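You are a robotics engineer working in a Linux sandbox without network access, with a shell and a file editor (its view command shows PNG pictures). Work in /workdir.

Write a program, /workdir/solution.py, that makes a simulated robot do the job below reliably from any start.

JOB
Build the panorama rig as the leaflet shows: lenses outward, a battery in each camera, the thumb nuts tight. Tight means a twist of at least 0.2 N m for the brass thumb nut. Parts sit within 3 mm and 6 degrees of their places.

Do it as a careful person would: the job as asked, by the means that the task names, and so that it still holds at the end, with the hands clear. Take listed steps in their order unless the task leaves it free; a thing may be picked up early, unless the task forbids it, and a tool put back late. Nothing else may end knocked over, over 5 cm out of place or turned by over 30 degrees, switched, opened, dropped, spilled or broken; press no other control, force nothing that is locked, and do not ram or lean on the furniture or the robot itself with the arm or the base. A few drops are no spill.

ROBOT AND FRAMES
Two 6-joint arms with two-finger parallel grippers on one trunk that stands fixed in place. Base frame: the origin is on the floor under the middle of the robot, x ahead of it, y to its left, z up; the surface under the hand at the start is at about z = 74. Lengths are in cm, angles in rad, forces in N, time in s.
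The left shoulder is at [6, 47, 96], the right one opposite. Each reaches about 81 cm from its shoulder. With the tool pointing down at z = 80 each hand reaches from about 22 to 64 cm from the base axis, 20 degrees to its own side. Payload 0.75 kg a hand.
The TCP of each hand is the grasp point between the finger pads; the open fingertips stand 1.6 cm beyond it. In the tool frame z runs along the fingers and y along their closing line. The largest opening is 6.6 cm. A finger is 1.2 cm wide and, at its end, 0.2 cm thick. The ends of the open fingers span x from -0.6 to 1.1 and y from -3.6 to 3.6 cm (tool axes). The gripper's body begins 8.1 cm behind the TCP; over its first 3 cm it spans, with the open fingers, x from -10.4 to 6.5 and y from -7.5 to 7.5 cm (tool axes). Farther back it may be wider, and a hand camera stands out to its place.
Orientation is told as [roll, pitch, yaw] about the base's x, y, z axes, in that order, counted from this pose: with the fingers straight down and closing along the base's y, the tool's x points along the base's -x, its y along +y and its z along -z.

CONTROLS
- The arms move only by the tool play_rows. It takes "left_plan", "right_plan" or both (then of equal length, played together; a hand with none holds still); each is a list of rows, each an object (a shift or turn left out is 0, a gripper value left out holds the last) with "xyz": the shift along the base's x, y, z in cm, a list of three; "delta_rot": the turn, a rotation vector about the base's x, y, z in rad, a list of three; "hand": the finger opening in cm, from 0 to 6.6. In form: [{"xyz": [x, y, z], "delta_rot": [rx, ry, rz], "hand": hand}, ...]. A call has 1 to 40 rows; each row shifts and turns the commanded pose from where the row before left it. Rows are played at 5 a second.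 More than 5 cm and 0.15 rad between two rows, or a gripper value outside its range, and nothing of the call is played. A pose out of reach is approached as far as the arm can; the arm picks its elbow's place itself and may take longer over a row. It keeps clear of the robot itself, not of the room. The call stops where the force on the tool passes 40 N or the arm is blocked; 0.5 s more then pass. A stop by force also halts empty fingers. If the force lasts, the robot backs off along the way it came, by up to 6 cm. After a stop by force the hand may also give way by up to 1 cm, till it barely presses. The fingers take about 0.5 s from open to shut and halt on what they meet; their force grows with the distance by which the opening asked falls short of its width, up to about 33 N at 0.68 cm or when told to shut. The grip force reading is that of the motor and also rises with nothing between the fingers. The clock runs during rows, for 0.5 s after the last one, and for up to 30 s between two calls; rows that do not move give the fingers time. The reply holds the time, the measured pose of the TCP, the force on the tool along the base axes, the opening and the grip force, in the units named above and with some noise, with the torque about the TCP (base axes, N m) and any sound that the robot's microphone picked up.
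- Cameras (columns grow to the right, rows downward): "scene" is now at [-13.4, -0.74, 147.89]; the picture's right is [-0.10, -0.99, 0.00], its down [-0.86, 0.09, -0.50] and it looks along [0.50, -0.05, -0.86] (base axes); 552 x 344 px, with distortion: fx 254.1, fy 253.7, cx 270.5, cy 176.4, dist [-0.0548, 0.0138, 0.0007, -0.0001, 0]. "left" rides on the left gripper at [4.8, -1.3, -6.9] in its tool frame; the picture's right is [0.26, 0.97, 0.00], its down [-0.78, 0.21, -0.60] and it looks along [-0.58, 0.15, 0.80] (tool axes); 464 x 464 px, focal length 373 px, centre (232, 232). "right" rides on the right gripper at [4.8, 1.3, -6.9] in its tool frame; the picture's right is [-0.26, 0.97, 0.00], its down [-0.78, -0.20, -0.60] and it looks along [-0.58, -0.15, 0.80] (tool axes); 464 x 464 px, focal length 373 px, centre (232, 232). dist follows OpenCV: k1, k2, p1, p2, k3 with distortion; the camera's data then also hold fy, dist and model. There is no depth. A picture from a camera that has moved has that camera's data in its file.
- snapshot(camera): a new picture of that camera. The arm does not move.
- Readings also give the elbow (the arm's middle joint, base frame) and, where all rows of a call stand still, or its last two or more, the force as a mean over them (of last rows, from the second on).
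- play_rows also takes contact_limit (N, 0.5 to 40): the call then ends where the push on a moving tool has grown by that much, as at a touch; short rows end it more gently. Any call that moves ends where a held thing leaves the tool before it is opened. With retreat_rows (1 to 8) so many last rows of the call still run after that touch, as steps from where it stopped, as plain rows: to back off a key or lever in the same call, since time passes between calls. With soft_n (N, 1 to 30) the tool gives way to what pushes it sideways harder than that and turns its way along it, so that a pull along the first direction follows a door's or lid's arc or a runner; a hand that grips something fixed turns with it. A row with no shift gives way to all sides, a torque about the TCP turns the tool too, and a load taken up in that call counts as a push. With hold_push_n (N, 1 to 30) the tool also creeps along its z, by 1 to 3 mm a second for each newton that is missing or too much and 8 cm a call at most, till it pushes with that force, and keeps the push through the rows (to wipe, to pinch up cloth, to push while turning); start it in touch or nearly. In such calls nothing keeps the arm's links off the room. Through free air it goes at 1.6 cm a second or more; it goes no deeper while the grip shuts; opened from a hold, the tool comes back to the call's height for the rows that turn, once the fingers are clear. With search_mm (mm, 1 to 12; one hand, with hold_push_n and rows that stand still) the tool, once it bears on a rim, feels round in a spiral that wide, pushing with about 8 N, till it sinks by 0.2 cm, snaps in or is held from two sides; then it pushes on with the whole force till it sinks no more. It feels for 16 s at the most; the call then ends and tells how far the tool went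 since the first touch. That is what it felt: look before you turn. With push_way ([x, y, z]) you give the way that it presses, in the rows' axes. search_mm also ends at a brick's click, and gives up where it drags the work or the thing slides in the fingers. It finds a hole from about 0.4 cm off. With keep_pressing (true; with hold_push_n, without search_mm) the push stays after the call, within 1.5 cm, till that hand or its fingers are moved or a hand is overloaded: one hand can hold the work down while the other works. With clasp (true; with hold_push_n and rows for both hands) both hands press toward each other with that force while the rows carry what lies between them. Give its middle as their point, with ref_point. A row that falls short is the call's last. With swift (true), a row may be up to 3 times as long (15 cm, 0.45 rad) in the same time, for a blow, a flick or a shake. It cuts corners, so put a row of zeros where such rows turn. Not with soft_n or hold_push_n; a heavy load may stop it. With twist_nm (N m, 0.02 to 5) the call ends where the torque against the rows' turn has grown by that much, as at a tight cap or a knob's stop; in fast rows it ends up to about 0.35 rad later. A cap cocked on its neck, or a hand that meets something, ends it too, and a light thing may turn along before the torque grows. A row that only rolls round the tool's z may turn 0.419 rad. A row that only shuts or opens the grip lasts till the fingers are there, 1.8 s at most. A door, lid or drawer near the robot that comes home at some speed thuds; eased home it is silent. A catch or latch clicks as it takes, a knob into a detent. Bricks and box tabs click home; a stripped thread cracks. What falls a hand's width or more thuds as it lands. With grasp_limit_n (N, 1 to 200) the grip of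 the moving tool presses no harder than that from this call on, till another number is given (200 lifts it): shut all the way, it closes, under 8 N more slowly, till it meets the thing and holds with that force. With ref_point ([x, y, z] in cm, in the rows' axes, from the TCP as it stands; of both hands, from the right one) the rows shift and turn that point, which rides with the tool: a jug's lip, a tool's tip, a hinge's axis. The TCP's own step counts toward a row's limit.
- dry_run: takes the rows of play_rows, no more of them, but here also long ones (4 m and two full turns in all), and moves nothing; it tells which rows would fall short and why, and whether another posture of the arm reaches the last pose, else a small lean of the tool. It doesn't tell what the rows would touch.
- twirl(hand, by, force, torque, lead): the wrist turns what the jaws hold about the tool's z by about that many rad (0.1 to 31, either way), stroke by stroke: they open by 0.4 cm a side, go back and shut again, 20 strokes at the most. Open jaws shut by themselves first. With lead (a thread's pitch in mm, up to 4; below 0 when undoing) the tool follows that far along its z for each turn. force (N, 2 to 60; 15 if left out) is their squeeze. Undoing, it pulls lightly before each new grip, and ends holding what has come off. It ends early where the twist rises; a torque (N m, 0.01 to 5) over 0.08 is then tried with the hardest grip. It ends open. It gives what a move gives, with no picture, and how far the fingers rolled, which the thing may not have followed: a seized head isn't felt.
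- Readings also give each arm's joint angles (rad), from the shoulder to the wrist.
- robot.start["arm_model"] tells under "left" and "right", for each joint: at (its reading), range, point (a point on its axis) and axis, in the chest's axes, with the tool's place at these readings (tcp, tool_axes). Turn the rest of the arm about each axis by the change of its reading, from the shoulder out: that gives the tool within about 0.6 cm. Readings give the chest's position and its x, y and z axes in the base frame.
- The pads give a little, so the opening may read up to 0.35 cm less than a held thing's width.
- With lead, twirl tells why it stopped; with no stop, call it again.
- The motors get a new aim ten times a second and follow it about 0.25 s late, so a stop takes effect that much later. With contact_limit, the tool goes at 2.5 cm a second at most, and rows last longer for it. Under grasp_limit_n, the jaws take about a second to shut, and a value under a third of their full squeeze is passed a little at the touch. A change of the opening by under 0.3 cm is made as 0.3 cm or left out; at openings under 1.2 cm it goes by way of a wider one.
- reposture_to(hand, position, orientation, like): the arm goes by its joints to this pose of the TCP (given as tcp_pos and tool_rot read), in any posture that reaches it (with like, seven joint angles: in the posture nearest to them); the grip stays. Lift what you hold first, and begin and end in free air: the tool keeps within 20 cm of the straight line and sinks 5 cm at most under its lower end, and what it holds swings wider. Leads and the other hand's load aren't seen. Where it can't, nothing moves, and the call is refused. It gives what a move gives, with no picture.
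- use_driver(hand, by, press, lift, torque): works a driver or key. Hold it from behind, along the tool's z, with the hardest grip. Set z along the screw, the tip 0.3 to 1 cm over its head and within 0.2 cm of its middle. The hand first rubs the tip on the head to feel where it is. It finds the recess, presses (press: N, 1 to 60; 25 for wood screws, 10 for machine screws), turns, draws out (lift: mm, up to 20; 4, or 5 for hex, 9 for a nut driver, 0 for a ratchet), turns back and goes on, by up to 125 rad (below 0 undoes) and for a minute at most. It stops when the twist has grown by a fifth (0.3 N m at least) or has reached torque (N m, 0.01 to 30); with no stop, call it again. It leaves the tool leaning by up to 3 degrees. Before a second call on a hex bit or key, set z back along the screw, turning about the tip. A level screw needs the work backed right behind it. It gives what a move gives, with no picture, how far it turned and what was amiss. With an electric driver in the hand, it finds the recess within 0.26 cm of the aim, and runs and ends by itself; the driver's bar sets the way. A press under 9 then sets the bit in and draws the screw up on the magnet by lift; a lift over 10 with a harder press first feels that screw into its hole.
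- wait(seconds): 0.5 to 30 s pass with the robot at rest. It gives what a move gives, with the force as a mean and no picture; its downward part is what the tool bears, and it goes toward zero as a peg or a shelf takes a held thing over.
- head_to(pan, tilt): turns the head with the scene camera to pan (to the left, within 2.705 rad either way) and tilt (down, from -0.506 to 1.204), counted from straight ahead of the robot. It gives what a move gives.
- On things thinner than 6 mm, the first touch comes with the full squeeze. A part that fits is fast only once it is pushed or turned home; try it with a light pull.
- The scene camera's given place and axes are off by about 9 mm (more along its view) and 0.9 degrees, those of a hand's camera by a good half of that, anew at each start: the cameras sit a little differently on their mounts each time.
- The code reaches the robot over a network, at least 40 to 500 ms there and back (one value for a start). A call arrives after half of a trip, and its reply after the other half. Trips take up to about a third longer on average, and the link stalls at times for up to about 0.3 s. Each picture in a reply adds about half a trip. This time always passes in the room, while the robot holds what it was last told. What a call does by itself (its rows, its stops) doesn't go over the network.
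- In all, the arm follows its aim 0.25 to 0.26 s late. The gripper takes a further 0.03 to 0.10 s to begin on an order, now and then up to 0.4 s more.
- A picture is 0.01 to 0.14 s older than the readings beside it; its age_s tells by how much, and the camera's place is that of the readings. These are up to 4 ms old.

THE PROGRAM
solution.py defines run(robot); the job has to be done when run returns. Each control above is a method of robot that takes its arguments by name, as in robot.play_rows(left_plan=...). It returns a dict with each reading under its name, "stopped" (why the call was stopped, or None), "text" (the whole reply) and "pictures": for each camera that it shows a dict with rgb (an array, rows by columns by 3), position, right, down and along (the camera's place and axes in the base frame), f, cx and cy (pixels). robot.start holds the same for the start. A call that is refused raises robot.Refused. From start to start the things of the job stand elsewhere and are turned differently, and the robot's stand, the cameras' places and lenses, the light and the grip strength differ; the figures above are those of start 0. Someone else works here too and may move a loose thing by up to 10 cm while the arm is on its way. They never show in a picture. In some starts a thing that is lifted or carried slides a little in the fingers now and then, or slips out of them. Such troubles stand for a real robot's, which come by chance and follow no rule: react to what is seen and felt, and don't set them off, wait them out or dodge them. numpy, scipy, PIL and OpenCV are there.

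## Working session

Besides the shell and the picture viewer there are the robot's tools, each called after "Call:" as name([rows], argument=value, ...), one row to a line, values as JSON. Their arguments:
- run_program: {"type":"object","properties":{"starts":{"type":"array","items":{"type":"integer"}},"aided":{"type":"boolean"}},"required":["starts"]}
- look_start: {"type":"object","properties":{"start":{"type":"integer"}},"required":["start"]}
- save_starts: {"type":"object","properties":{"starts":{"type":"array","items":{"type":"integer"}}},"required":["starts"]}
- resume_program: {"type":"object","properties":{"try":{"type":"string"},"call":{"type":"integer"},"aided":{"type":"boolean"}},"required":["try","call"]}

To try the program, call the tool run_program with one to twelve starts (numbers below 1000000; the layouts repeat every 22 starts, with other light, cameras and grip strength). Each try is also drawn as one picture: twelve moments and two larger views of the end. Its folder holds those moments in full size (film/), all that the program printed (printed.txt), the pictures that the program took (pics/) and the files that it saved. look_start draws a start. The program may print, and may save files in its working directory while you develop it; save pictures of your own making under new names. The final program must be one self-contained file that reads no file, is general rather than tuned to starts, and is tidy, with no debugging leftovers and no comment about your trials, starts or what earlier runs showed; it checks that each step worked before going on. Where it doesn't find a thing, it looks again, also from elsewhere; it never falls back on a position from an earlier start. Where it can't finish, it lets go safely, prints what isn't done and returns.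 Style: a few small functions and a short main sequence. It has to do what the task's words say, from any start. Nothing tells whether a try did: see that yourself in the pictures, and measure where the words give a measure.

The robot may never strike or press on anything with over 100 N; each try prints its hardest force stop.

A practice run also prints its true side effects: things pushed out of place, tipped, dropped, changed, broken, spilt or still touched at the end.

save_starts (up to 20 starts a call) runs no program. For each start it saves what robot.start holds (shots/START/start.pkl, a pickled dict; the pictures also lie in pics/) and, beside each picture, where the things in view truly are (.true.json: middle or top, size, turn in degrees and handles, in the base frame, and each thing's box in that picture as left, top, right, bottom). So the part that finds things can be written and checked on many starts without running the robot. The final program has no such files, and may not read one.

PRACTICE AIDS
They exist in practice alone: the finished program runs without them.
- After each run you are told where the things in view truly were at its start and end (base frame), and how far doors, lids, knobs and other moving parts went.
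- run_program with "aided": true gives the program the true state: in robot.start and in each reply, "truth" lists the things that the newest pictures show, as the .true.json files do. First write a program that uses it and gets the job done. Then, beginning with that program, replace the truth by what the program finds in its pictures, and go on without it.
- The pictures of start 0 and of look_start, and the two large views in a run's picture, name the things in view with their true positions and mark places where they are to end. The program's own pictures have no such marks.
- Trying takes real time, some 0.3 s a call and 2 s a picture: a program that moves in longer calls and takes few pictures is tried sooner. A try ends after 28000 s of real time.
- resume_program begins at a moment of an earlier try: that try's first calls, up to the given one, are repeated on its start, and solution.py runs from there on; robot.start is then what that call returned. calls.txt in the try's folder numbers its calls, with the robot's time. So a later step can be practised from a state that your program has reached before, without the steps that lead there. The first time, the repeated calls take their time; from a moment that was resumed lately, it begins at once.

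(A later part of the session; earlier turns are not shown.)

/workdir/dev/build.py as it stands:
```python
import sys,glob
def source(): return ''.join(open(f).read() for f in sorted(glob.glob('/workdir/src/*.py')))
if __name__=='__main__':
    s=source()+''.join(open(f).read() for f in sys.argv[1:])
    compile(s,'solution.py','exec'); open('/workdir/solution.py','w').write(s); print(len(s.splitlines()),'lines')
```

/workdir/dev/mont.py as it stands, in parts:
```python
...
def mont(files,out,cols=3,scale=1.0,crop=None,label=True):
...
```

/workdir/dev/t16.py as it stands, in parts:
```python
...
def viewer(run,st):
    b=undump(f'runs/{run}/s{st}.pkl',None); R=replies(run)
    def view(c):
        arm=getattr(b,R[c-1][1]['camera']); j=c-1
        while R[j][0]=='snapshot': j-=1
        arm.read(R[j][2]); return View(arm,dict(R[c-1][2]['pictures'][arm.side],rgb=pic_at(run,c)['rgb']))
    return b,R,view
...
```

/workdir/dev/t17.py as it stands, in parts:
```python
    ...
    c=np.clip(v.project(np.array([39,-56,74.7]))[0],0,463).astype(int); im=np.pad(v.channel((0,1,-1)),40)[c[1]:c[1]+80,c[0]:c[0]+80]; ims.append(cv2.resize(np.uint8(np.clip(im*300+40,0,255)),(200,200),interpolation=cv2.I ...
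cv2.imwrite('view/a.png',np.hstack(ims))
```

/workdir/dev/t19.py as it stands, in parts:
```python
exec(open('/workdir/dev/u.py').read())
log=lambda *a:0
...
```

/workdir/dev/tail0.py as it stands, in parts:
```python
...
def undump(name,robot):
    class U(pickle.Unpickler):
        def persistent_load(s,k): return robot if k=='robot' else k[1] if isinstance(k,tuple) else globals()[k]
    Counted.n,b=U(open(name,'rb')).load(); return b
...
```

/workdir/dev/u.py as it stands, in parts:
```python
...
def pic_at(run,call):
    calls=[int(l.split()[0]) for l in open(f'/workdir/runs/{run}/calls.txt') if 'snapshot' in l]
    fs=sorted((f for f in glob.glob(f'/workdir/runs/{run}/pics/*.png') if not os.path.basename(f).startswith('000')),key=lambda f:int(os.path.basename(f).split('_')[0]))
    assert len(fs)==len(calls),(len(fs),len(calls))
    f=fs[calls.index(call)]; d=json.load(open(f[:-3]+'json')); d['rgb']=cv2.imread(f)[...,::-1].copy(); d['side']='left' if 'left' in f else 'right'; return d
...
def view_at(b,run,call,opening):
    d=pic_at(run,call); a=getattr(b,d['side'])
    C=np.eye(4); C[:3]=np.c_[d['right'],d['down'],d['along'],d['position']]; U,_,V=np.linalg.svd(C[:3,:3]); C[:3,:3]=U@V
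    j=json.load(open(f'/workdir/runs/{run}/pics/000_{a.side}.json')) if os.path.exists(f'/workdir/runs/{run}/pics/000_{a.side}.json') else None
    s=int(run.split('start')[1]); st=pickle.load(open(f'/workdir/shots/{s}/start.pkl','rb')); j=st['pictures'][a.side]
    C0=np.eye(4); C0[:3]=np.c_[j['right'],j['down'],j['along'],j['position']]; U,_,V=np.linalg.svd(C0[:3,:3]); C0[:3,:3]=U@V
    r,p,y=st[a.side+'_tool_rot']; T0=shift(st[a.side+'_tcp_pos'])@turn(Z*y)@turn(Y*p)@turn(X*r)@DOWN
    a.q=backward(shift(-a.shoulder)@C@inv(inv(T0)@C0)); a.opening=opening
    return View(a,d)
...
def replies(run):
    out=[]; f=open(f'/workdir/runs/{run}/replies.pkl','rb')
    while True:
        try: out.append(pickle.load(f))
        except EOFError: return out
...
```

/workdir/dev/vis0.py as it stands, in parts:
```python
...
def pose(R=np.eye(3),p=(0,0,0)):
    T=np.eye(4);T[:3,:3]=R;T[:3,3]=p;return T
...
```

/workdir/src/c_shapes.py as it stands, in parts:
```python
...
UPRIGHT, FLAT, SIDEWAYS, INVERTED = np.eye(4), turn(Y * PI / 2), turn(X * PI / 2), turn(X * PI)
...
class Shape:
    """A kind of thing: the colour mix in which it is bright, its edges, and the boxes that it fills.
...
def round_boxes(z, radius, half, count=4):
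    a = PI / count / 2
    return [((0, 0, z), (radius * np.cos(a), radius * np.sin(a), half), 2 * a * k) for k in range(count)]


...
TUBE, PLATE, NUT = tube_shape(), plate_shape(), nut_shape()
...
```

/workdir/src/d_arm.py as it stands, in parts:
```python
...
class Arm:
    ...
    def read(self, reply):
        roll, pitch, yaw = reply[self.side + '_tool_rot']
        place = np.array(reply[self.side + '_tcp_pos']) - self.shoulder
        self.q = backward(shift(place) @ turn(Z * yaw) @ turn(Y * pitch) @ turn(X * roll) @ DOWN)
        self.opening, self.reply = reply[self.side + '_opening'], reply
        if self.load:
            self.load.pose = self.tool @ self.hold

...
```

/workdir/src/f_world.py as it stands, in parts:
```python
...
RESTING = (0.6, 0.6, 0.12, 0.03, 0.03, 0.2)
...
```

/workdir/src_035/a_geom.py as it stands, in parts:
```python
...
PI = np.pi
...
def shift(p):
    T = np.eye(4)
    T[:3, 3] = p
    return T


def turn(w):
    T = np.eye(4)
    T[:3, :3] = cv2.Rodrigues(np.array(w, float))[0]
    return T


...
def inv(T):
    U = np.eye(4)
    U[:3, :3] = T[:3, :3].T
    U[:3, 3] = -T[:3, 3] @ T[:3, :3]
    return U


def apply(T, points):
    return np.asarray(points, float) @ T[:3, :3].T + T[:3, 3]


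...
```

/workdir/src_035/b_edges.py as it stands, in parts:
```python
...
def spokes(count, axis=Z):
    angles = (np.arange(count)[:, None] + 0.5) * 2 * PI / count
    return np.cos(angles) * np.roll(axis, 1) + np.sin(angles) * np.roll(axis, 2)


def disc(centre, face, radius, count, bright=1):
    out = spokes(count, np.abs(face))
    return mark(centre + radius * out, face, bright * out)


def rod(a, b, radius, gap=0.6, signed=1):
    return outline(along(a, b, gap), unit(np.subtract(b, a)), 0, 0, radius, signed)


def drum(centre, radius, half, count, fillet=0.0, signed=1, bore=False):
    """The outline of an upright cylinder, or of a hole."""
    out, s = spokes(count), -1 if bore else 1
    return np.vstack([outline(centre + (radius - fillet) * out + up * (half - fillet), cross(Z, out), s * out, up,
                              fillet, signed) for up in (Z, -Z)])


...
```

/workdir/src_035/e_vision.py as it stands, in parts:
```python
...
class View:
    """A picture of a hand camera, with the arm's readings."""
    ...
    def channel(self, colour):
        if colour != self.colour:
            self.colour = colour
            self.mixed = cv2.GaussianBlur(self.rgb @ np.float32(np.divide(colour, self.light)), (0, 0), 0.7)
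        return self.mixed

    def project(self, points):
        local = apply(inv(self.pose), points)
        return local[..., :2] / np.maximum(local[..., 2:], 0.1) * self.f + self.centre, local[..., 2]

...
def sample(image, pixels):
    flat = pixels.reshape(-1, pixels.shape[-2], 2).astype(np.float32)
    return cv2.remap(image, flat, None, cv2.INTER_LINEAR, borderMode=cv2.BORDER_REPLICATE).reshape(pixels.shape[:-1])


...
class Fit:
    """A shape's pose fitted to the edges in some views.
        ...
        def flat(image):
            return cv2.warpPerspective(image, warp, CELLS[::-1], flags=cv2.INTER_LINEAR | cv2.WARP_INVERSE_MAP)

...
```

```bash
cd /workdir; awk -F'[][]' '$2>=920 && $2<=1036' runs/036_start3/log.txt | grep -E "refit|hold|leg|LOST|shut|     nut|park" | uniq | cut -c1-130; cat dev/mont.py; cat src/e_vision.py src/b_edges.py
```

```text
[920]   refit nut 0.50 66 [ 0.01 -0.01 -0.05] [-1.22 -1.16 -0.96]
[923]   shut nut right [ 0.1  -0.05 -0.03] 2.48 (2.6, 2.6, 0.26) lean 2
[927]   hold nut 0.62 61 [-0.02 -0.01 -0.01] [ 0.11 -1.88 -0.  ] 2.48
[932]   refit nut 0.58 65 [-0.03 -0.04  0.  ] [-0.64 -0.94 -0.51]
[932] leg nut [ 49.98 -51.76  74.52] right -> [40.  -2.5 76. ] None
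[935]   refit nut 0.59 66 [-0.03  0.04  0.09] [-0.83  2.94 -2.53]
[938]   shut nut right [ 0.   -0.07  0.1 ] 2.45 (2.6, 2.6, 0.76) lean 31
[941]   hold nut 0.52 59 [-0.02  0.01  0.  ] [-0.22  2.97 -0.13] 2.45
[946]   refit nut 0.53 65 [ 0.38 -0.88  0.  ] [ 0.    0.28 -6.67]
[946] leg nut [40.41 -3.08 76.  ] left -> [51.75 36.25 76.  ] None
[950]   refit nut 0.64 34 [-0.36  0.01 -0.04] [  -1.89    0.15 -172.82]
[950] leg nut [40.05 -3.07 75.97] left -> [36.25  0.   75.8 ] None
[954]   refit nut 0.69 46 [0.21 0.03 0.08] [ 0.   -0.67 -1.07]
[958]   shut nut left [0.19 0.1  0.08] 2.48 (2.6, 2.6, 0.26) lean 60
[962]   hold nut 0.60 40 [-0.   -0.   -0.13] [ 0.03 -1.95  0.02] 2.48
[967]   refit nut 0.51 45 [ 0.13  0.04 -0.07] [-0.59  0.76  0.  ]
[967] leg nut [36.32  0.08 75.73] right -> [ 46.04 -35.14  85.37] 0
[970]   refit nut 0.49 66 [ 0.    0.01 -0.57] [155.83  89.98  -0.02]
[970] LOST nut [36.32  0.08 75.73]
[982]     nut [36.28  0.04 75.23] 0.53 341 179
[982]     nut [36.26  0.03 75.27] 0.64 240 1
[982] leg nut [36.26  0.03 75.27] right -> [ 46.04 -35.14  85.37] 0
[985]   refit nut 0.52 65 [ 0.08  0.07 -0.13] [-166.29   68.36   -1.6 ]
[985] leg nut [36.34  0.1  75.14] left -> [51.75 36.25 76.  ] None
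[988]   refit nut 0.53 66 [-0.05 -0.03  0.06] [-0.34  2.44  0.73]
[992]   shut nut left [ 0.   -0.14 -0.04] 2.45 (2.6, 2.6, 0.76) lean 31
[995]   hold nut 0.48 59 [ 0.07  0.   -0.14] [0.04 1.55 0.02] 2.45
[1000]   refit nut 0.55 65 [ 0.49 -0.36  0.02] [ 0.32 -0.    6.76]
[1000] leg nut [52.42 35.88 76.02] left -> [49. 28. 76.] None
[1003]   refit nut 0.68 51 [-0.11  0.34 -0.11] [ 0.3   0.04 -4.31]
[1008]   shut nut left [0.03 0.02 0.04] 2.42 (2.6, 2.6, 0.06) lean 1
[1013]   hold nut 0.66 50 [-0.05  0.05 -0.1 ] [-0.    1.71  0.  ] 2.42
[1018]   refit nut 0.61 51 [ 0.13  0.07 -0.04] [0.02 0.   0.29]
[1018] leg nut [49.39 28.1  75.96] left -> [36.25  0.   75.8 ] None
[1021]   refit nut 0.75 55 [ 0.03 -0.06 -0.07] [ 0.11  0.   -0.31]
[1026]   shut nut left [-0.05  0.   -0.04] 2.48 (2.6, 2.6, 0.26) lean 45
[1030]   hold nut 0.49 35 [-0.08  0.07 -0.04] [-0.01 -1.41  0.01] 2.48
[1035]   refit nut 0.76 55 [-0.    0.22 -0.14] [ 0.64 -0.25 -0.  ]
[1035] leg nut [36.3   0.22 75.66] right -> [ 46.04 -35.14  85.37] 0
import sys,cv2,numpy as np
def mont(files,out,cols=3,scale=1.0,crop=None,label=True):
    ims=[]
    for f in files:
        im=cv2.imread(f) if isinstance(f,str) else f
        if crop: im=im[crop[1]:crop[3],crop[0]:crop[2]]
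        im=cv2.resize(im,None,fx=scale,fy=scale,interpolation=cv2.INTER_CUBIC)
        if label and isinstance(f,str): cv2.putText(im,f[-28:],(3,14),0,0.45,(0,255,255),1)
        ims.append(im)
    h=max(i.shape[0] for i in ims); w=max(i.shape[1] for i in ims)
    rows=(len(ims)+cols-1)//cols
    M=np.zeros((rows*h,cols*w,3),np.uint8)
    for k,i in enumerate(ims): M[k//cols*h:k//cols*h+i.shape[0],k%cols*w:k%cols*w+i.shape[1]]=i
    cv2.imwrite(out,M)
if __name__=='__main__':
    mont(sys.argv[4:],sys.argv[1],int(sys.argv[2]),float(sys.argv[3]))

# ---------------------------------------------------------------- seeing

class View:
    """A picture of a hand camera, with the arm's readings."""

    def __init__(self, arm, picture):
        self.arm, self.q, self.opening = arm, arm.q, arm.opening
        self.rgb, self.f = picture['rgb'], picture['f']
        self.centre = np.array([picture['cx'], picture['cy']]) - 0.5
        self.light = np.percentile(self.rgb[:300:4, ::4].reshape(-1, 3).mean(1), 70)
        self.colour, self.mixed = None, None
        self.locate()

    def locate(self):
        self.tool = self.arm.tool_at(self.q)
        self.pose = self.tool @ self.arm.mount
        self.eye, self.fingers = self.pose[:3, 3], moved(self.tool, fingers(self.opening))

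    def channel(self, colour):
        if colour != self.colour:
            self.colour = colour
            self.mixed = cv2.GaussianBlur(self.rgb @ np.float32(np.divide(colour, self.light)), (0, 0), 0.7)
        return self.mixed

    def project(self, points):
        local = apply(inv(self.pose), points)
        return local[..., :2] / np.maximum(local[..., 2:], 0.1) * self.f + self.centre, local[..., 2]

    def holds(self, pixels, border=4):
        return ((pixels > border) & (pixels < np.array(self.rgb.shape[1::-1]) - 1 - border)).all(-1)


def sample(image, pixels):
    flat = pixels.reshape(-1, pixels.shape[-2], 2).astype(np.float32)
    return cv2.remap(image, flat, None, cv2.INTER_LINEAR, borderMode=cv2.BORDER_REPLICATE).reshape(pixels.shape[:-1])


def screens(view, at, size, others):
    """The solids that may stand between the camera and a thing."""
    solids, way = [view.fingers - [0, 0, 0, 0.08]], at - view.eye
    for other in others:
        part = np.clip((other.at - view.eye) @ way / (way @ way), 0, 1)
        if norm(view.eye + part * way - other.at) < other.shape.size + size:
            solids.append(moved(other.pose, other.shape.solids))
    return np.vstack(solids)


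def showing(view, shape, pose, solids):
    """The edge samples that should show: places, dark sides, pixels, depths and whether their sign is known."""
    eye, edges = apply(inv(pose), view.eye), shape.edges
    side = cross(edges[:, 3:6], unit(edges[:, :3] - eye))
    keep = ((side * edges[:, 6:9]).sum(1) >= 0) & ((side * edges[:, 9:12]).sum(1) >= 0)
    keep &= np.linalg.norm(side, axis=1) > 0.05 + np.arange(len(edges)) * 0.309 % 0.5  # foreshortened edges get fewer
    edges, side = edges[keep], unit(side[keep])
    points = edges[:, :3] + side * edges[:, 12:13]
    pixels, depth = view.project(apply(pose, points))
    keep = view.holds(pixels) & (depth > 1)
    keep[keep] = ~hidden(eye, points[keep], np.vstack([shape.cores, solids @ pose]))
    return points[keep], side[keep], pixels[keep], depth[keep], edges[keep, 13] > 0


def nearest_step(image, pixels, normals, signed, reach):
    """How far along each normal the picture turns dark, and by how much."""
    steps = np.arange(-reach - 1, reach + 1.01, 0.5)
    line = pixels[:, None] + steps[:, None] * normals[:, None]
    beside = (normals[:, ::-1] * [1, -1])[:, None]
    profile = sample(image, np.array([line - beside, line, line + beside])).mean(0)
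    slope = profile[:, :-2] - profile[:, 2:]
    slope = np.where(signed[:, None], slope, np.abs(slope))
    before, here, after = slope[:, :-2], slope[:, 1:-1], slope[:, 2:]
    merit = np.sqrt(np.maximum(here, 0)) * ((here >= before) & (here > after)) * np.exp(-(steps[2:-2] / reach) ** 2)
    best = np.arange(len(pixels)), merit.argmax(1)
    fine = 0.25 * (before - after)[best] / np.minimum((before - 2 * here + after)[best], -1e-6)
    return steps[2:-2][best[1]] + np.clip(fine, -0.25, 0.25), here[best] * (merit[best] > 0)


def measure(view, shape, pose, solids, reach):
    """For each edge sample: how its pixel moves with the pose, how far off it is, and how clear."""
    points, side, pixels, depth, signed = showing(view, shape, pose, solids)
    if len(points) == 0:
        return np.zeros((0, 8))
    normals = (side @ (inv(view.pose) @ pose)[:3, :3].T)[:, :2]
    image = view.channel(shape.colour)
    offset, contrast = nearest_step(image, pixels, unit(normals), signed, reach)
    contrast *= sample(image, pixels + (offset[:, None] + 2) * unit(normals)) < shape.ground
    gain = side * (view.f / depth / np.linalg.norm(normals, axis=1))[:, None]
    return np.c_[gain, cross(points, gain), offset, np.clip((contrast - 0.008) / 0.03, 0, 1)]


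class Fit:
    """A shape's pose fitted to the edges in some views.

    `spread` says how far the guess may be off along and about the `axes` (cm, rad); `support` is the share of the
    edges that were found.
    """

    def __init__(self, shape, guess, views, others=(), reaches=(8, 5, 3, 2), spread=(1.0, 0.3), axes=UPRIGHT):
        self.shape, self.pose = shape, guess
        views = [v for v in views if v.holds(v.project(guess[:3, 3])[0], -shape.size * 15)]
        solids = [screens(v, guess[:3, 3], shape.size, others) for v in views]
        prior = np.kron(np.eye(2), (inv(axes) @ guess)[:3, :3]) / np.repeat(spread, 6 // len(spread))[:, None]
        prior = 2 * prior.T @ prior
        for reach in reaches:
            rows = [measure(view, shape, self.pose, screen, reach) for view, screen in zip(views, solids)]
            rows = np.vstack([np.zeros((0, 8)), *rows])
            J, offset, clear = rows[:, :6], rows[:, 6], rows[:, 7]
            drift, x = pose_step(inv(guess) @ self.pose), np.zeros(6)
            for _ in range(4):
                weighted = J.T * (clear / (1 + ((offset - J @ x) / (0.3 * reach)) ** 2))
                x = np.linalg.solve(weighted @ J + prior, weighted @ offset - prior @ drift)
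            self.pose = self.pose @ step_pose(x)
        self.information, self.count = weighted @ J, len(rows)
        self.hits = (clear * np.exp(-0.5 * ((offset - J @ x) / 1.2) ** 2)).sum()
        self.support = self.hits / (self.count + 5)
        self.merit = self.hits - 0.45 * self.count


def nudge(views, shape, guess, others=(), reach=24, yaws=(0,)):
    """The guess, turned and slid at its height to where its edges meet the most contrast."""
    at = guess[:3, 3]
    steps = slice(-reach, reach + 1, 2 + reach // 50)
    moves = np.mgrid[steps, steps, :1].reshape(3, -1).T * norm(views[0].eye - at) / views[0].f
    poses, scores = [spun(guess, yaw) for yaw in yaws], np.zeros((len(yaws), len(moves)))
    for view in views:
        image = cv2.GaussianBlur(view.channel(shape.colour), (0, 0), 1.2)
        solids, slides = screens(view, at, shape.size, others), view.project(at + moves)[0] - view.project(at)[0]
        for pose, score in zip(poses, scores):
            _, side, pixels, _, signed = showing(view, shape, pose, solids)
            if len(pixels):
                few = slice(None, None, 1 + len(pixels) // 200)
                normals = unit((side[few] @ (inv(view.pose) @ pose)[:3, :3].T)[:, :2])
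                spots = pixels[few] + slides[:, None]
                fall = sample(image, spots - normals) - sample(image, spots + normals)
                score += np.tanh(np.where(signed[few], fall, np.abs(fall) / 2) / 0.04).sum(1) / (len(normals) + 10)
    yaw, move = cheapest(-scores)
    return shift(moves[move]) @ poses[yaw] if scores.max() > 0 else guess


def blot(image, pixels):
    """1 within the hull of the pixels."""
    return cv2.fillConvexPoly(np.zeros_like(image), cv2.convexHull(np.int32(pixels * 8)), 1, shift=3)


def open_part(view):
    """1 where the fingers leave the picture free."""
    free = np.ones(view.rgb.shape[:2], np.float32)
    corners = np.array([*itertools.product((-0.5, 1.3), (-0.3, 0.6), [1.9]),
                        *itertools.product((-2, 2.5), (-0.3, 2.8), [-3])])
    for s in (1, -1):
        free *= 1 - blot(free, view.project(apply(view.tool, (corners + Y * view.opening / 2) * [1, s, 1]))[0])
    return free


def mosaic(views, z, layers):
    """The mean over the views of layers(the picture as seen from above at height z)."""
    if not views:
        raise Stuck('no picture could be taken')
    total, count = 0, 0.3
    cells = np.array([[0, CELL, CORNER[0]], [CELL, 0, CORNER[1]], [0, 0, z], [0, 0, 1]])
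    for view in views:
        lens = np.array([[view.f, 0, view.centre[0]], [0, view.f, view.centre[1]], [0, 0, 1]])
        warp = np.float32(lens @ (inv(view.pose) @ cells)[:3])

        def flat(image):
            return cv2.warpPerspective(image, warp, CELLS[::-1], flags=cv2.INTER_LINEAR | cv2.WARP_INVERSE_MAP)

        depth = warp[2, 0] * GRID[1] + (warp[2, 1] * GRID[0] + warp[2, 2])
        weight = cv2.erode(flat(open_part(view)), np.ones((3, 3))) * np.clip((60 - depth) / 25, 0, 1) * (depth > 5)
        total, count = total + layers(view, flat) * weight, count + weight
    return total / count


def hunt(views, shape, rest, z, top, yaws, count, where=1.0):
    """The likeliest poses of a shape that rests with its origin at height z, from its edges `top` above that."""
    def slopes(view, flat):
        image = flat(cv2.blur(view.channel(shape.colour), (3, 3)))
        both = np.array([cv2.Sobel(image, cv2.CV_32F, *d) for d in ((0, 1), (1, 0))]) / 8
        return both / (np.hypot(*both) + 0.04)

    edges = placed(rest, shape.edges)
    side = cross(edges[:, 3:6], -Z)
    keep = (((side * edges[:, 6:9]).sum(1) >= -1e-6) & ((side * edges[:, 9:12]).sum(1) >= -1e-6)
            & (np.abs(edges[:, 5]) < 0.1) & (np.abs(edges[:, 2] - top) < 0.45))
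    points, side = (edges[:, :3] + side * edges[:, 12:13])[keep], side[keep]
    maps = [cv2.GaussianBlur(s, (0, 0), 0.8) for s in mosaic(views, z + top, slopes)]
    radius, scores = int(np.linalg.norm(points[:, :2], axis=1).max() / CELL) + 2, []
    for yaw in yaws:
        R, kernels = turn(Z * yaw), np.zeros((2, 2 * radius + 1, 2 * radius + 1), np.float32)
        cells = tuple((apply(R, points)[:, :2] / CELL).round().astype(int).T + radius)
        for axis in range(2):
            np.add.at(kernels[axis], cells, -apply(R, side)[:, axis] / len(points))
        scores.append(sum(cv2.filter2D(m, -1, k, borderType=cv2.BORDER_CONSTANT) for m, k in zip(maps, kernels)))
    best, which = np.max(scores, 0) * where, np.argmax(scores, 0)
    peaks = np.argwhere(best == cv2.dilate(best, np.ones((9, 9))))
    peaks = peaks[np.argsort(-best[tuple(peaks.T)])[:count]]
    return [(best[i, j], level(*PLACES[i, j], z, yaws[which[i, j]]) @ rest) for i, j in peaks if best[i, j] > 0.01]

# ---------------------------------------------------------------- edge models
# An edge sample is a row: point, tangent, two normals, rounding radius, and whether its sign is known.
# Seen along a ray, its dark side is m = tangent x ray; it shows where m has no part against either normal.

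def samples(*columns):
    count = len(columns[0])
    return np.hstack([np.broadcast_to(c, (count, 3)) for c in columns[:4]]
                     + [np.full((count, 1), float(c)) for c in columns[4:]])


def along(a, b, gap, least=1):
    a, b = np.array(a, float), np.array(b, float)
    count = max(least, round(norm(b - a) / gap))
    return a + (np.arange(count)[:, None] + 0.5) / count * (b - a)


def outline(points, tangent, n1, n2, radius=0.0, signed=1):
    """Where two faces meet, seen against what lies behind."""
    return np.vstack([samples(points, s * tangent, n1, n2, radius, signed) for s in (1, -1)])


def mark(points, face, dark, signed=1):
    """A border drawn on a face, with the dark side towards `dark`. It doesn't show at a grazing angle."""
    return samples(points, cross(dark, face), dark + 0.28 * face, dark - 0.28 * face, 0, signed)


def box_edges(centre, half, radius=0.0, gap=0.5, signed=1):
    rows, core = [], np.array(half) - radius
    for k, s1, s2 in itertools.product(range(3), (1, -1), (1, -1)):
        t, n1, n2 = np.roll(np.eye(3), -k, 0) * [[1], [s1], [s2]]
        middle = centre + (n1 + n2) * core
        rows.append(outline(along(middle - t * core, middle + t * core, gap, 6), t, n1, n2, radius, signed))
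    return np.vstack(rows)


def patch(centre, face, half, bright=1, gap=0.5):
    """A rectangle on a face; `half` is 0 along the face's normal."""
    rows, (u, v) = [], np.eye(3)[np.abs(face) < 0.5]
    for out, t in ((u, v), (-u, v), (v, u), (-v, u)):
        middle = centre + out * half
        rows.append(mark(along(middle - t * half, middle + t * half, gap), face, bright * out))
    return np.vstack(rows)


def spokes(count, axis=Z):
    angles = (np.arange(count)[:, None] + 0.5) * 2 * PI / count
    return np.cos(angles) * np.roll(axis, 1) + np.sin(angles) * np.roll(axis, 2)


def disc(centre, face, radius, count, bright=1):
    out = spokes(count, np.abs(face))
    return mark(centre + radius * out, face, bright * out)


def rod(a, b, radius, gap=0.6, signed=1):
    return outline(along(a, b, gap), unit(np.subtract(b, a)), 0, 0, radius, signed)


def drum(centre, radius, half, count, fillet=0.0, signed=1, bore=False):
    """The outline of an upright cylinder, or of a hole."""
    out, s = spokes(count), -1 if bore else 1
    return np.vstack([outline(centre + (radius - fillet) * out + up * (half - fillet), cross(Z, out), s * out, up,
                              fillet, signed) for up in (Z, -Z)])


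def placed(T, edges):
    edges = edges.copy()
    edges[:, :12] = (edges[:, :12].reshape(-1, 3) @ T[:3, :3].T).reshape(-1, 12)
    edges[:, :3] += T[:3, 3]
    return edges


def around(count, edges):
    return np.vstack([placed(turn(Z * 2 * PI * k / count), edges) for k in range(count)])
```

```bash
cd /workdir; cat > dev/t20.py <<'E'
exec(open('/workdir/dev/u.py').read())
import re
log=lambda *a:0
def viewer(run,st):
    b=undump(f'runs/{run}/s{st}.pkl',None); R=replies(run)
    def view(c):
        arm=getattr(b,R[c-1][1]['camera']); j=c-1
        while R[j][0]=='snapshot': j-=1
        arm.read(R[j][2]); return View(arm,dict(R[c-1][2]['pictures'][arm.side],rgb=pic_at(run,c)['rgb']))
    return b,R,view
def crop(v,p,ch=None,h=45,S=256):
    c=np.clip(v.project(np.array(p))[0],0,463).astype(int)
    im=v.rgb[...,::-1] if ch is None else cv2.cvtColor(np.uint8(np.clip(v.channel(ch)*300+40,0,255)),cv2.COLOR_GRAY2BGR)
    return cv2.resize(np.pad(im,((h,h),(h,h),(0,0)))[c[1]:c[1]+2*h,c[0]:c[0]+2*h],(S,S),interpolation=cv2.INTER_CUBIC)
if __name__=='__main__':
    b,R,view=viewer('036_start3',854)
    snaps=[k+1 for k in range(868,880) if R[k][0]=='snapshot']; print(snaps)
    items=[(c,[38.3,-.7,76.05]) for c in snaps[:5]]+[(883,[38.5,-.6,76]),(946,[40.3,-3.08,76]),(950,[40.2,-3.07,76]),(954,[40.2,-3.07,76]),(1003,[52.3,36.2,76])]
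    mont([crop(view(c),p) for c,p in items]+[crop(view(c),p,(0,1,-1)) for c,p in items],'view/a.png',5)
E
python3 dev/t20.py
```

```text
[872, 874, 876, 878, 880]
```

View /workdir/view/a.png

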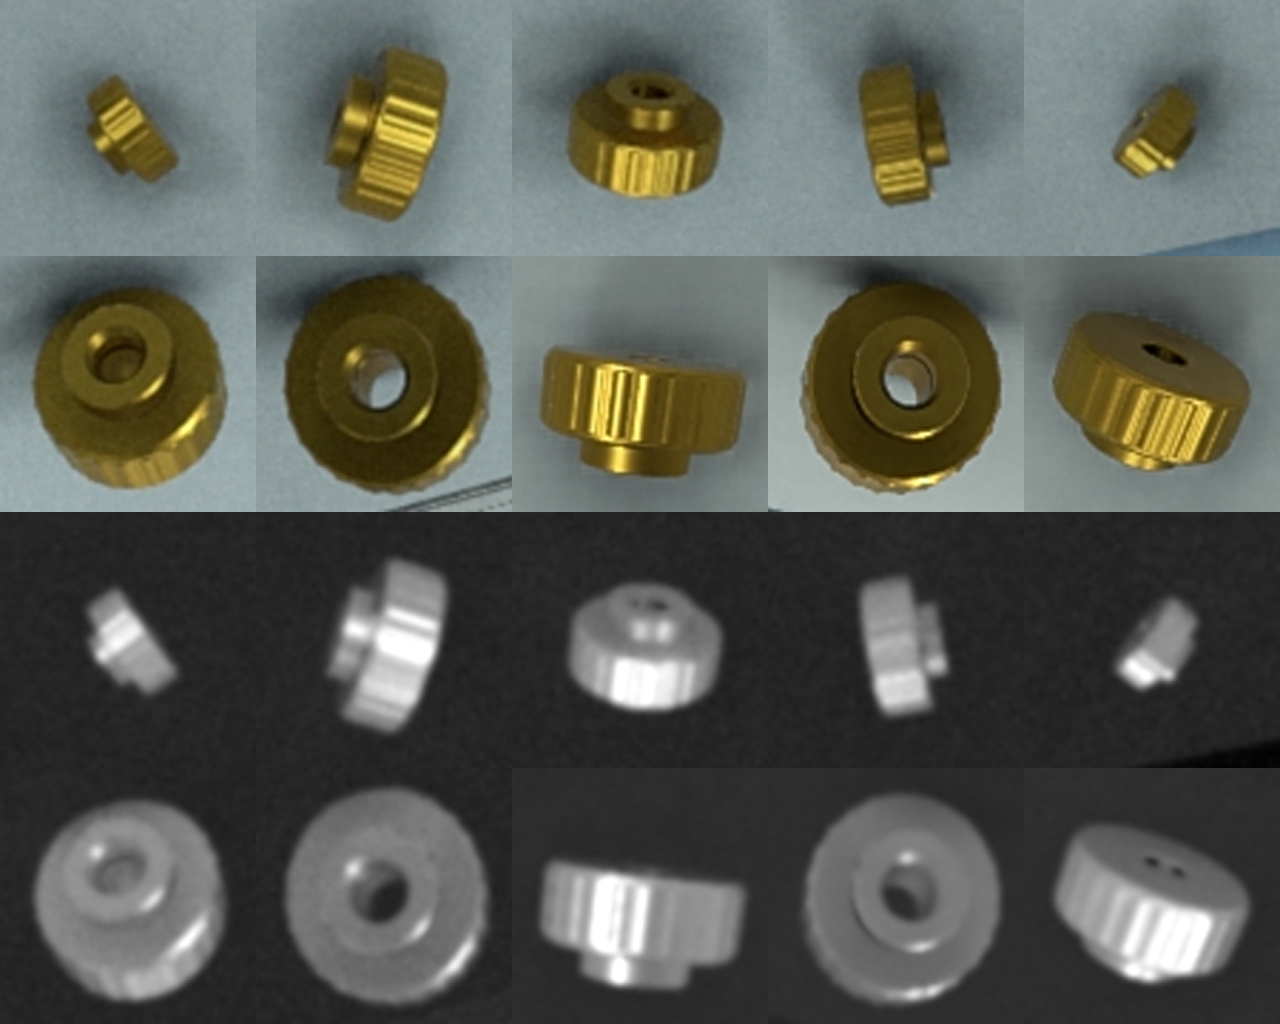

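```bash
cd /workdir; cat > dev/t21.py <<'E'
exec(open('/workdir/dev/t20.py').read().split("if __name__")[0])
import pickle
def lines(run): return open(f'runs/{run}/log.txt').read()
side=[]; flat=[]
b,R,view=viewer('036_start3',854)
side.append(('S5',[view(c) for c in (872,874,876,878,880)],[38.3,-.7,76.05]))
for c,p in ((883,[38.6,-.5,76]),(946,[40.4,-3.08,76]),(950,[40.1,-3.07,76]),(954,[40.2,-3.07,76]),(1000,[52.4,35.9,76]),(1003,[52.3,36.2,76]),(1018,[49.4,28.1,76]),(1021,[49.4,28.05,76])): side.append(('s%d'%c,[view(c)],p))
def snaps(R,a,z): return [k+1 for k in range(a,z) if R[k][0]=='snapshot']
flat.append(('I5',[view(c) for c in snaps(R,894,906)],[40.57,-7.9,75.25],-1)); flat.append(('I5',[view(c) for c in snaps(R,970,982)],[36.28,0.04,75.25],-1))
for c,p in ((894,[40.57,-7.9,75.25]),(908,[40.57,-7.9,75.25]),(920,[40.6,-7.9,75.25]),(932,[49.98,-51.76,74.5]),(935,[49.98,-51.76,74.5]),(967,[36.3,0.08,75.25]),(970,[36.3,0.08,75.25]),(985,[36.3,0.1,75.25]),(857,[37.65,-12,75.25])): flat.append(('i%d'%c,[view(c)],p,-1))
flat.append(('u1035',[view(1035)],[36.3,.22,75.7],1))
b,R,view=viewer('036_start4',863) if os.path.exists('runs/036_start4/s863.pkl') else None
side.append(('S5',[view(c) for c in snaps(R,972,982)],[49.8,-48.02,76.1])); side.append(('s997',[view(997)],[34.2,-13.2,76]))
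flat.append(('I5',[view(c) for c in snaps(R,947,957)],[34.16,-13.1,75.25],-1))
exec(open('/workdir/dev/t16.py').read().split("def mk")[0].split("cases=[]")[1].join(['cases=[]','']))
for tag,V,p in cases: flat.append((tag,V,[p[0],p[1],74.5 if tag[:3]=='INV' else p[2]],-1 if tag[:3]=='INV' else 1))
def mk(n,rods,ring,hole=14):
    e=[drum(0*Z,1.3,0.49,28,0.05),rod(Z*-0.4,Z*0.4,1.3,0.2),drum(Z*-.75,.71,.25,n)[2*n:],disc(Z*0.5,Z,0.335,hole,-1),disc(-Z,-Z,.3,hole,-1)]
    if rods: e.append(rod(Z*-.95,Z*-.55,.71,.4/rods))
    if ring: e.append(disc(-Z,-Z,.71,ring))
    return Shape('nut',(0,1,-1),e,round_boxes(0,1.3,.5)+round_boxes(-.75,.71,.25),round_boxes(0,1.24,0.43),gap=.5)
def yellow(pose,V):
    pts=apply(pose,np.c_[spokes(12)[:,:2]*.55,np.full(12,-.88)])
    return np.mean([(sample(v.channel((0,1,-1)),v.project(pts)[0])>.15).mean() for v in V])
if __name__=='__main__':
    P=[]; ims=[]
    for tag,V,p in side:
        fs=[Fit(NUT,shift(p)@turn(Z*y)@SIDEWAYS,V,(),(12,8,5,3,2),RESTING) for y in np.arange(0,2*PI,.3)]
        f=max(fs,key=lambda f:f.merit); a,c=f.pose,f.pose@INVERTED
        if yellow(c,V)>yellow(a,V) or (yellow(c,V)==yellow(a,V) and apply(inv(a),V[0].eye)[2]>0): a,c=c,a
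        P.append(a); print(tag,'%.2f %.2f'%(yellow(a,V),yellow(c,V)),a[:3,2],end=' | ')
        v=V[len(V)//3]; im=crop(v,p); u=(v.project(apply(a,-Z))[0]-np.clip(v.project(np.array(p))[0],0,463).astype(int)+45)*256/90; cv2.circle(im,tuple(u.astype(int).tolist()),5,(0,0,255),-1); ims.append(im)
    print(); mont(ims,'view/a.png',6,.8)
    for name,s in (('now',mk(12,0,14)),('noring',mk(12,0,0)),('24 r3',mk(24,3,0)),('28 r4',mk(28,4,0)),('24 r3 h8',mk(24,3,0,8))):
        o=[]
        for (tag,V,p),a in zip(side,P):
            f,g=(Fit(s,T,V,(),(8,5,3,2),RESTING) for T in (a,a@INVERTED)); o.append('%.2f %+.2f'%(f.support,(f.merit-g.merit)/f.count))
        print(name,'|',' , '.join(o)); o=[]
        for tag,V,p,up in flat:
            T=shift(p)@(UPRIGHT if up>0 else INVERTED)
            f,g=(Fit(s,T,V,(),(8,5,3,2),RESTING) for T in (T,T@INVERTED)); o.append('%s %.2f %+.2f'%(tag[0],f.support,(f.merit-g.merit)/f.count))
        print('     ',' '.join(o))
E
python3 dev/t21.py
```

```text
S5 0.92 0.20 [0.84 0.54 0.04] | s883 1.00 1.00 [ 0.84  0.54 -0.01] | s946 1.00 0.92 [ 1.   -0.09 -0.  ] | s950 1.00 0.00 [ 1.    0.01 -0.05] | s954 1.00 0.92 [1.   0.   0.01] | s1000 1.00 0.83 [ 0.11 -0.99 -0.  ] | s1003 1.00 0.17 [ 0.04 -1.   -0.01] | s1018 1.00 0.25 [-0.  1. -0.] | s1021 1.00 0.67 [-0.  1. -0.] | S5 1.00 0.57 [0.89 0.46 0.02] | s997 1.00 0.33 [-0.5   0.87 -0.  ] | 
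now | 0.53 -0.01 , 0.64 +0.03 , 0.54 -0.09 , 0.61 -0.02 , 0.54 -0.09 , 0.58 -0.08 , 0.67 +0.28 , 0.58 +0.19 , 0.74 +0.31 , 0.61 +0.08 , 0.68 +0.26
      I 0.55 -0.05 I 0.53 -0.07 i 0.61 -0.02 i 0.47 -0.05 i 0.48 -0.11 i 0.57 -0.06 i 0.61 +0.03 i 0.50 -0.09 i 0.49 -0.01 i 0.51 -0.05 i 0.59 +0.08 u 0.77 +0.30 I 0.55 -0.06 I 0.62 +0.02 I 0.66 +0.04 u 0.74 +0.26 u 0.69 +0.18 u 0.76 +0.43 u 0.73 +0.19 u 0.78 +0.25 u 0.75 +0.44 u 0.74 +0.21 u 0.78 +0.27 u 0.78 +0.40 u 0.81 +0.22 u 0.80 +0.30 u 0.77 +0.44 u 0.88 +0.27 u 0.85 +0.29 u 0.79 +0.43 u 0.84 +0.30 u 0.83 +0.29 u 0.81 +0.44
noring | 0.53 -0.01 , 0.68 +0.04 , 0.63 -0.04 , 0.61 -0.02 , 0.59 -0.08 , 0.66 -0.04 , 0.67 +0.14 , 0.58 +0.07 , 0.74 +0.21 , 0.65 +0.09 , 0.68 +0.16
      I 0.62 -0.02 I 0.60 -0.03 i 0.66 -0.00 i 0.47 -0.06 i 0.49 -0.13 i 0.61 -0.07 i 0.63 +0.01 i 0.56 -0.06 i 0.53 +0.02 i 0.53 -0.05 i 0.57 +0.04 u 0.77 +0.24 I 0.63 -0.02 I 0.66 +0.03 I 0.68 +0.02 u 0.74 +0.18 u 0.69 +0.11 u 0.76 +0.29 u 0.73 +0.13 u 0.78 +0.21 u 0.75 +0.30 u 0.74 +0.15 u 0.78 +0.21 u 0.78 +0.27 u 0.81 +0.20 u 0.80 +0.21 u 0.77 +0.30 u 0.88 +0.23 u 0.85 +0.21 u 0.79 +0.29 u 0.84 +0.22 u 0.83 +0.23 u 0.81 +0.30
24 r3 | 0.55 +0.10 , 0.63 +0.03 , 0.55 -0.09 , 0.61 +0.12 , 0.53 -0.12 , 0.60 -0.07 , 0.65 +0.21 , 0.55 +0.13 , 0.70 +0.26 , 0.64 +0.18 , 0.65 +0.21
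      I 0.54 -0.06 I 0.52 -0.08 i 0.62 -0.01 i 0.42 -0.10 i 0.44 -0.16 i 0.56 -0.08 i 0.59 +0.00 i 0.51 -0.09 i 0.47 -0.04 i 0.47 -0.09 i 0.55 +0.04 u 0.73 +0.28 I 0.55 -0.07 I 0.61 +0.01 I 0.65 +0.03 u 0.74 +0.24 u 0.68 +0.16 u 0.76 +0.39 u 0.72 +0.18 u 0.78 +0.26 u 0.75 +0.40 u 0.73 +0.20 u 0.77 +0.26 u 0.78 +0.37 u 0.82 +0.24 u 0.80 +0.29 u 0.77 +0.40 u 0.87 +0.27 u 0.85 +0.28 u 0.79 +0.39 u 0.84 +0.28 u 0.83 +0.29 u 0.81 +0.40
28 r4 | 0.55 +0.13 , 0.62 +0.03 , 0.54 -0.09 , 0.60 +0.15 , 0.52 -0.12 , 0.58 -0.08 , 0.62 +0.22 , 0.55 +0.17 , 0.69 +0.28 , 0.64 +0.19 , 0.63 +0.24
      I 0.52 -0.08 I 0.50 -0.09 i 0.61 -0.01 i 0.42 -0.10 i 0.42 -0.17 i 0.55 -0.09 i 0.57 -0.02 i 0.49 -0.10 i 0.45 -0.05 i 0.47 -0.10 i 0.53 +0.02 u 0.72 +0.29 I 0.53 -0.08 I 0.60 -0.00 I 0.64 +0.03 u 0.74 +0.27 u 0.68 +0.18 u 0.76 +0.42 u 0.72 +0.19 u 0.78 +0.28 u 0.75 +0.43 u 0.72 +0.21 u 0.77 +0.28 u 0.78 +0.40 u 0.82 +0.24 u 0.81 +0.32 u 0.77 +0.42 u 0.88 +0.29 u 0.85 +0.30 u 0.79 +0.40 u 0.84 +0.31 u 0.83 +0.31 u 0.81 +0.43
24 r3 h8 | 0.56 +0.10 , 0.67 +0.02 , 0.57 -0.11 , 0.61 +0.12 , 0.55 -0.11 , 0.62 -0.05 , 0.65 +0.17 , 0.58 +0.12 , 0.69 +0.21 , 0.66 +0.16 , 0.64 +0.18
      I 0.53 -0.09 I 0.51 -0.09 i 0.64 -0.01 i 0.44 -0.09 i 0.46 -0.13 i 0.56 -0.07 i 0.58 -0.00 i 0.50 -0.08 i 0.47 -0.08 i 0.49 -0.10 i 0.58 +0.02 u 0.72 +0.22 I 0.54 -0.09 I 0.61 -0.00 I 0.63 -0.01 u 0.73 +0.21 u 0.69 +0.15 u 0.73 +0.33 u 0.72 +0.15 u 0.77 +0.20 u 0.73 +0.33 u 0.73 +0.18 u 0.76 +0.20 u 0.75 +0.32 u 0.81 +0.17 u 0.79 +0.25 u 0.74 +0.34 u 0.87 +0.20 u 0.85 +0.23 u 0.77 +0.31 u 0.83 +0.24 u 0.82 +0.24 u 0.79 +0.33
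```

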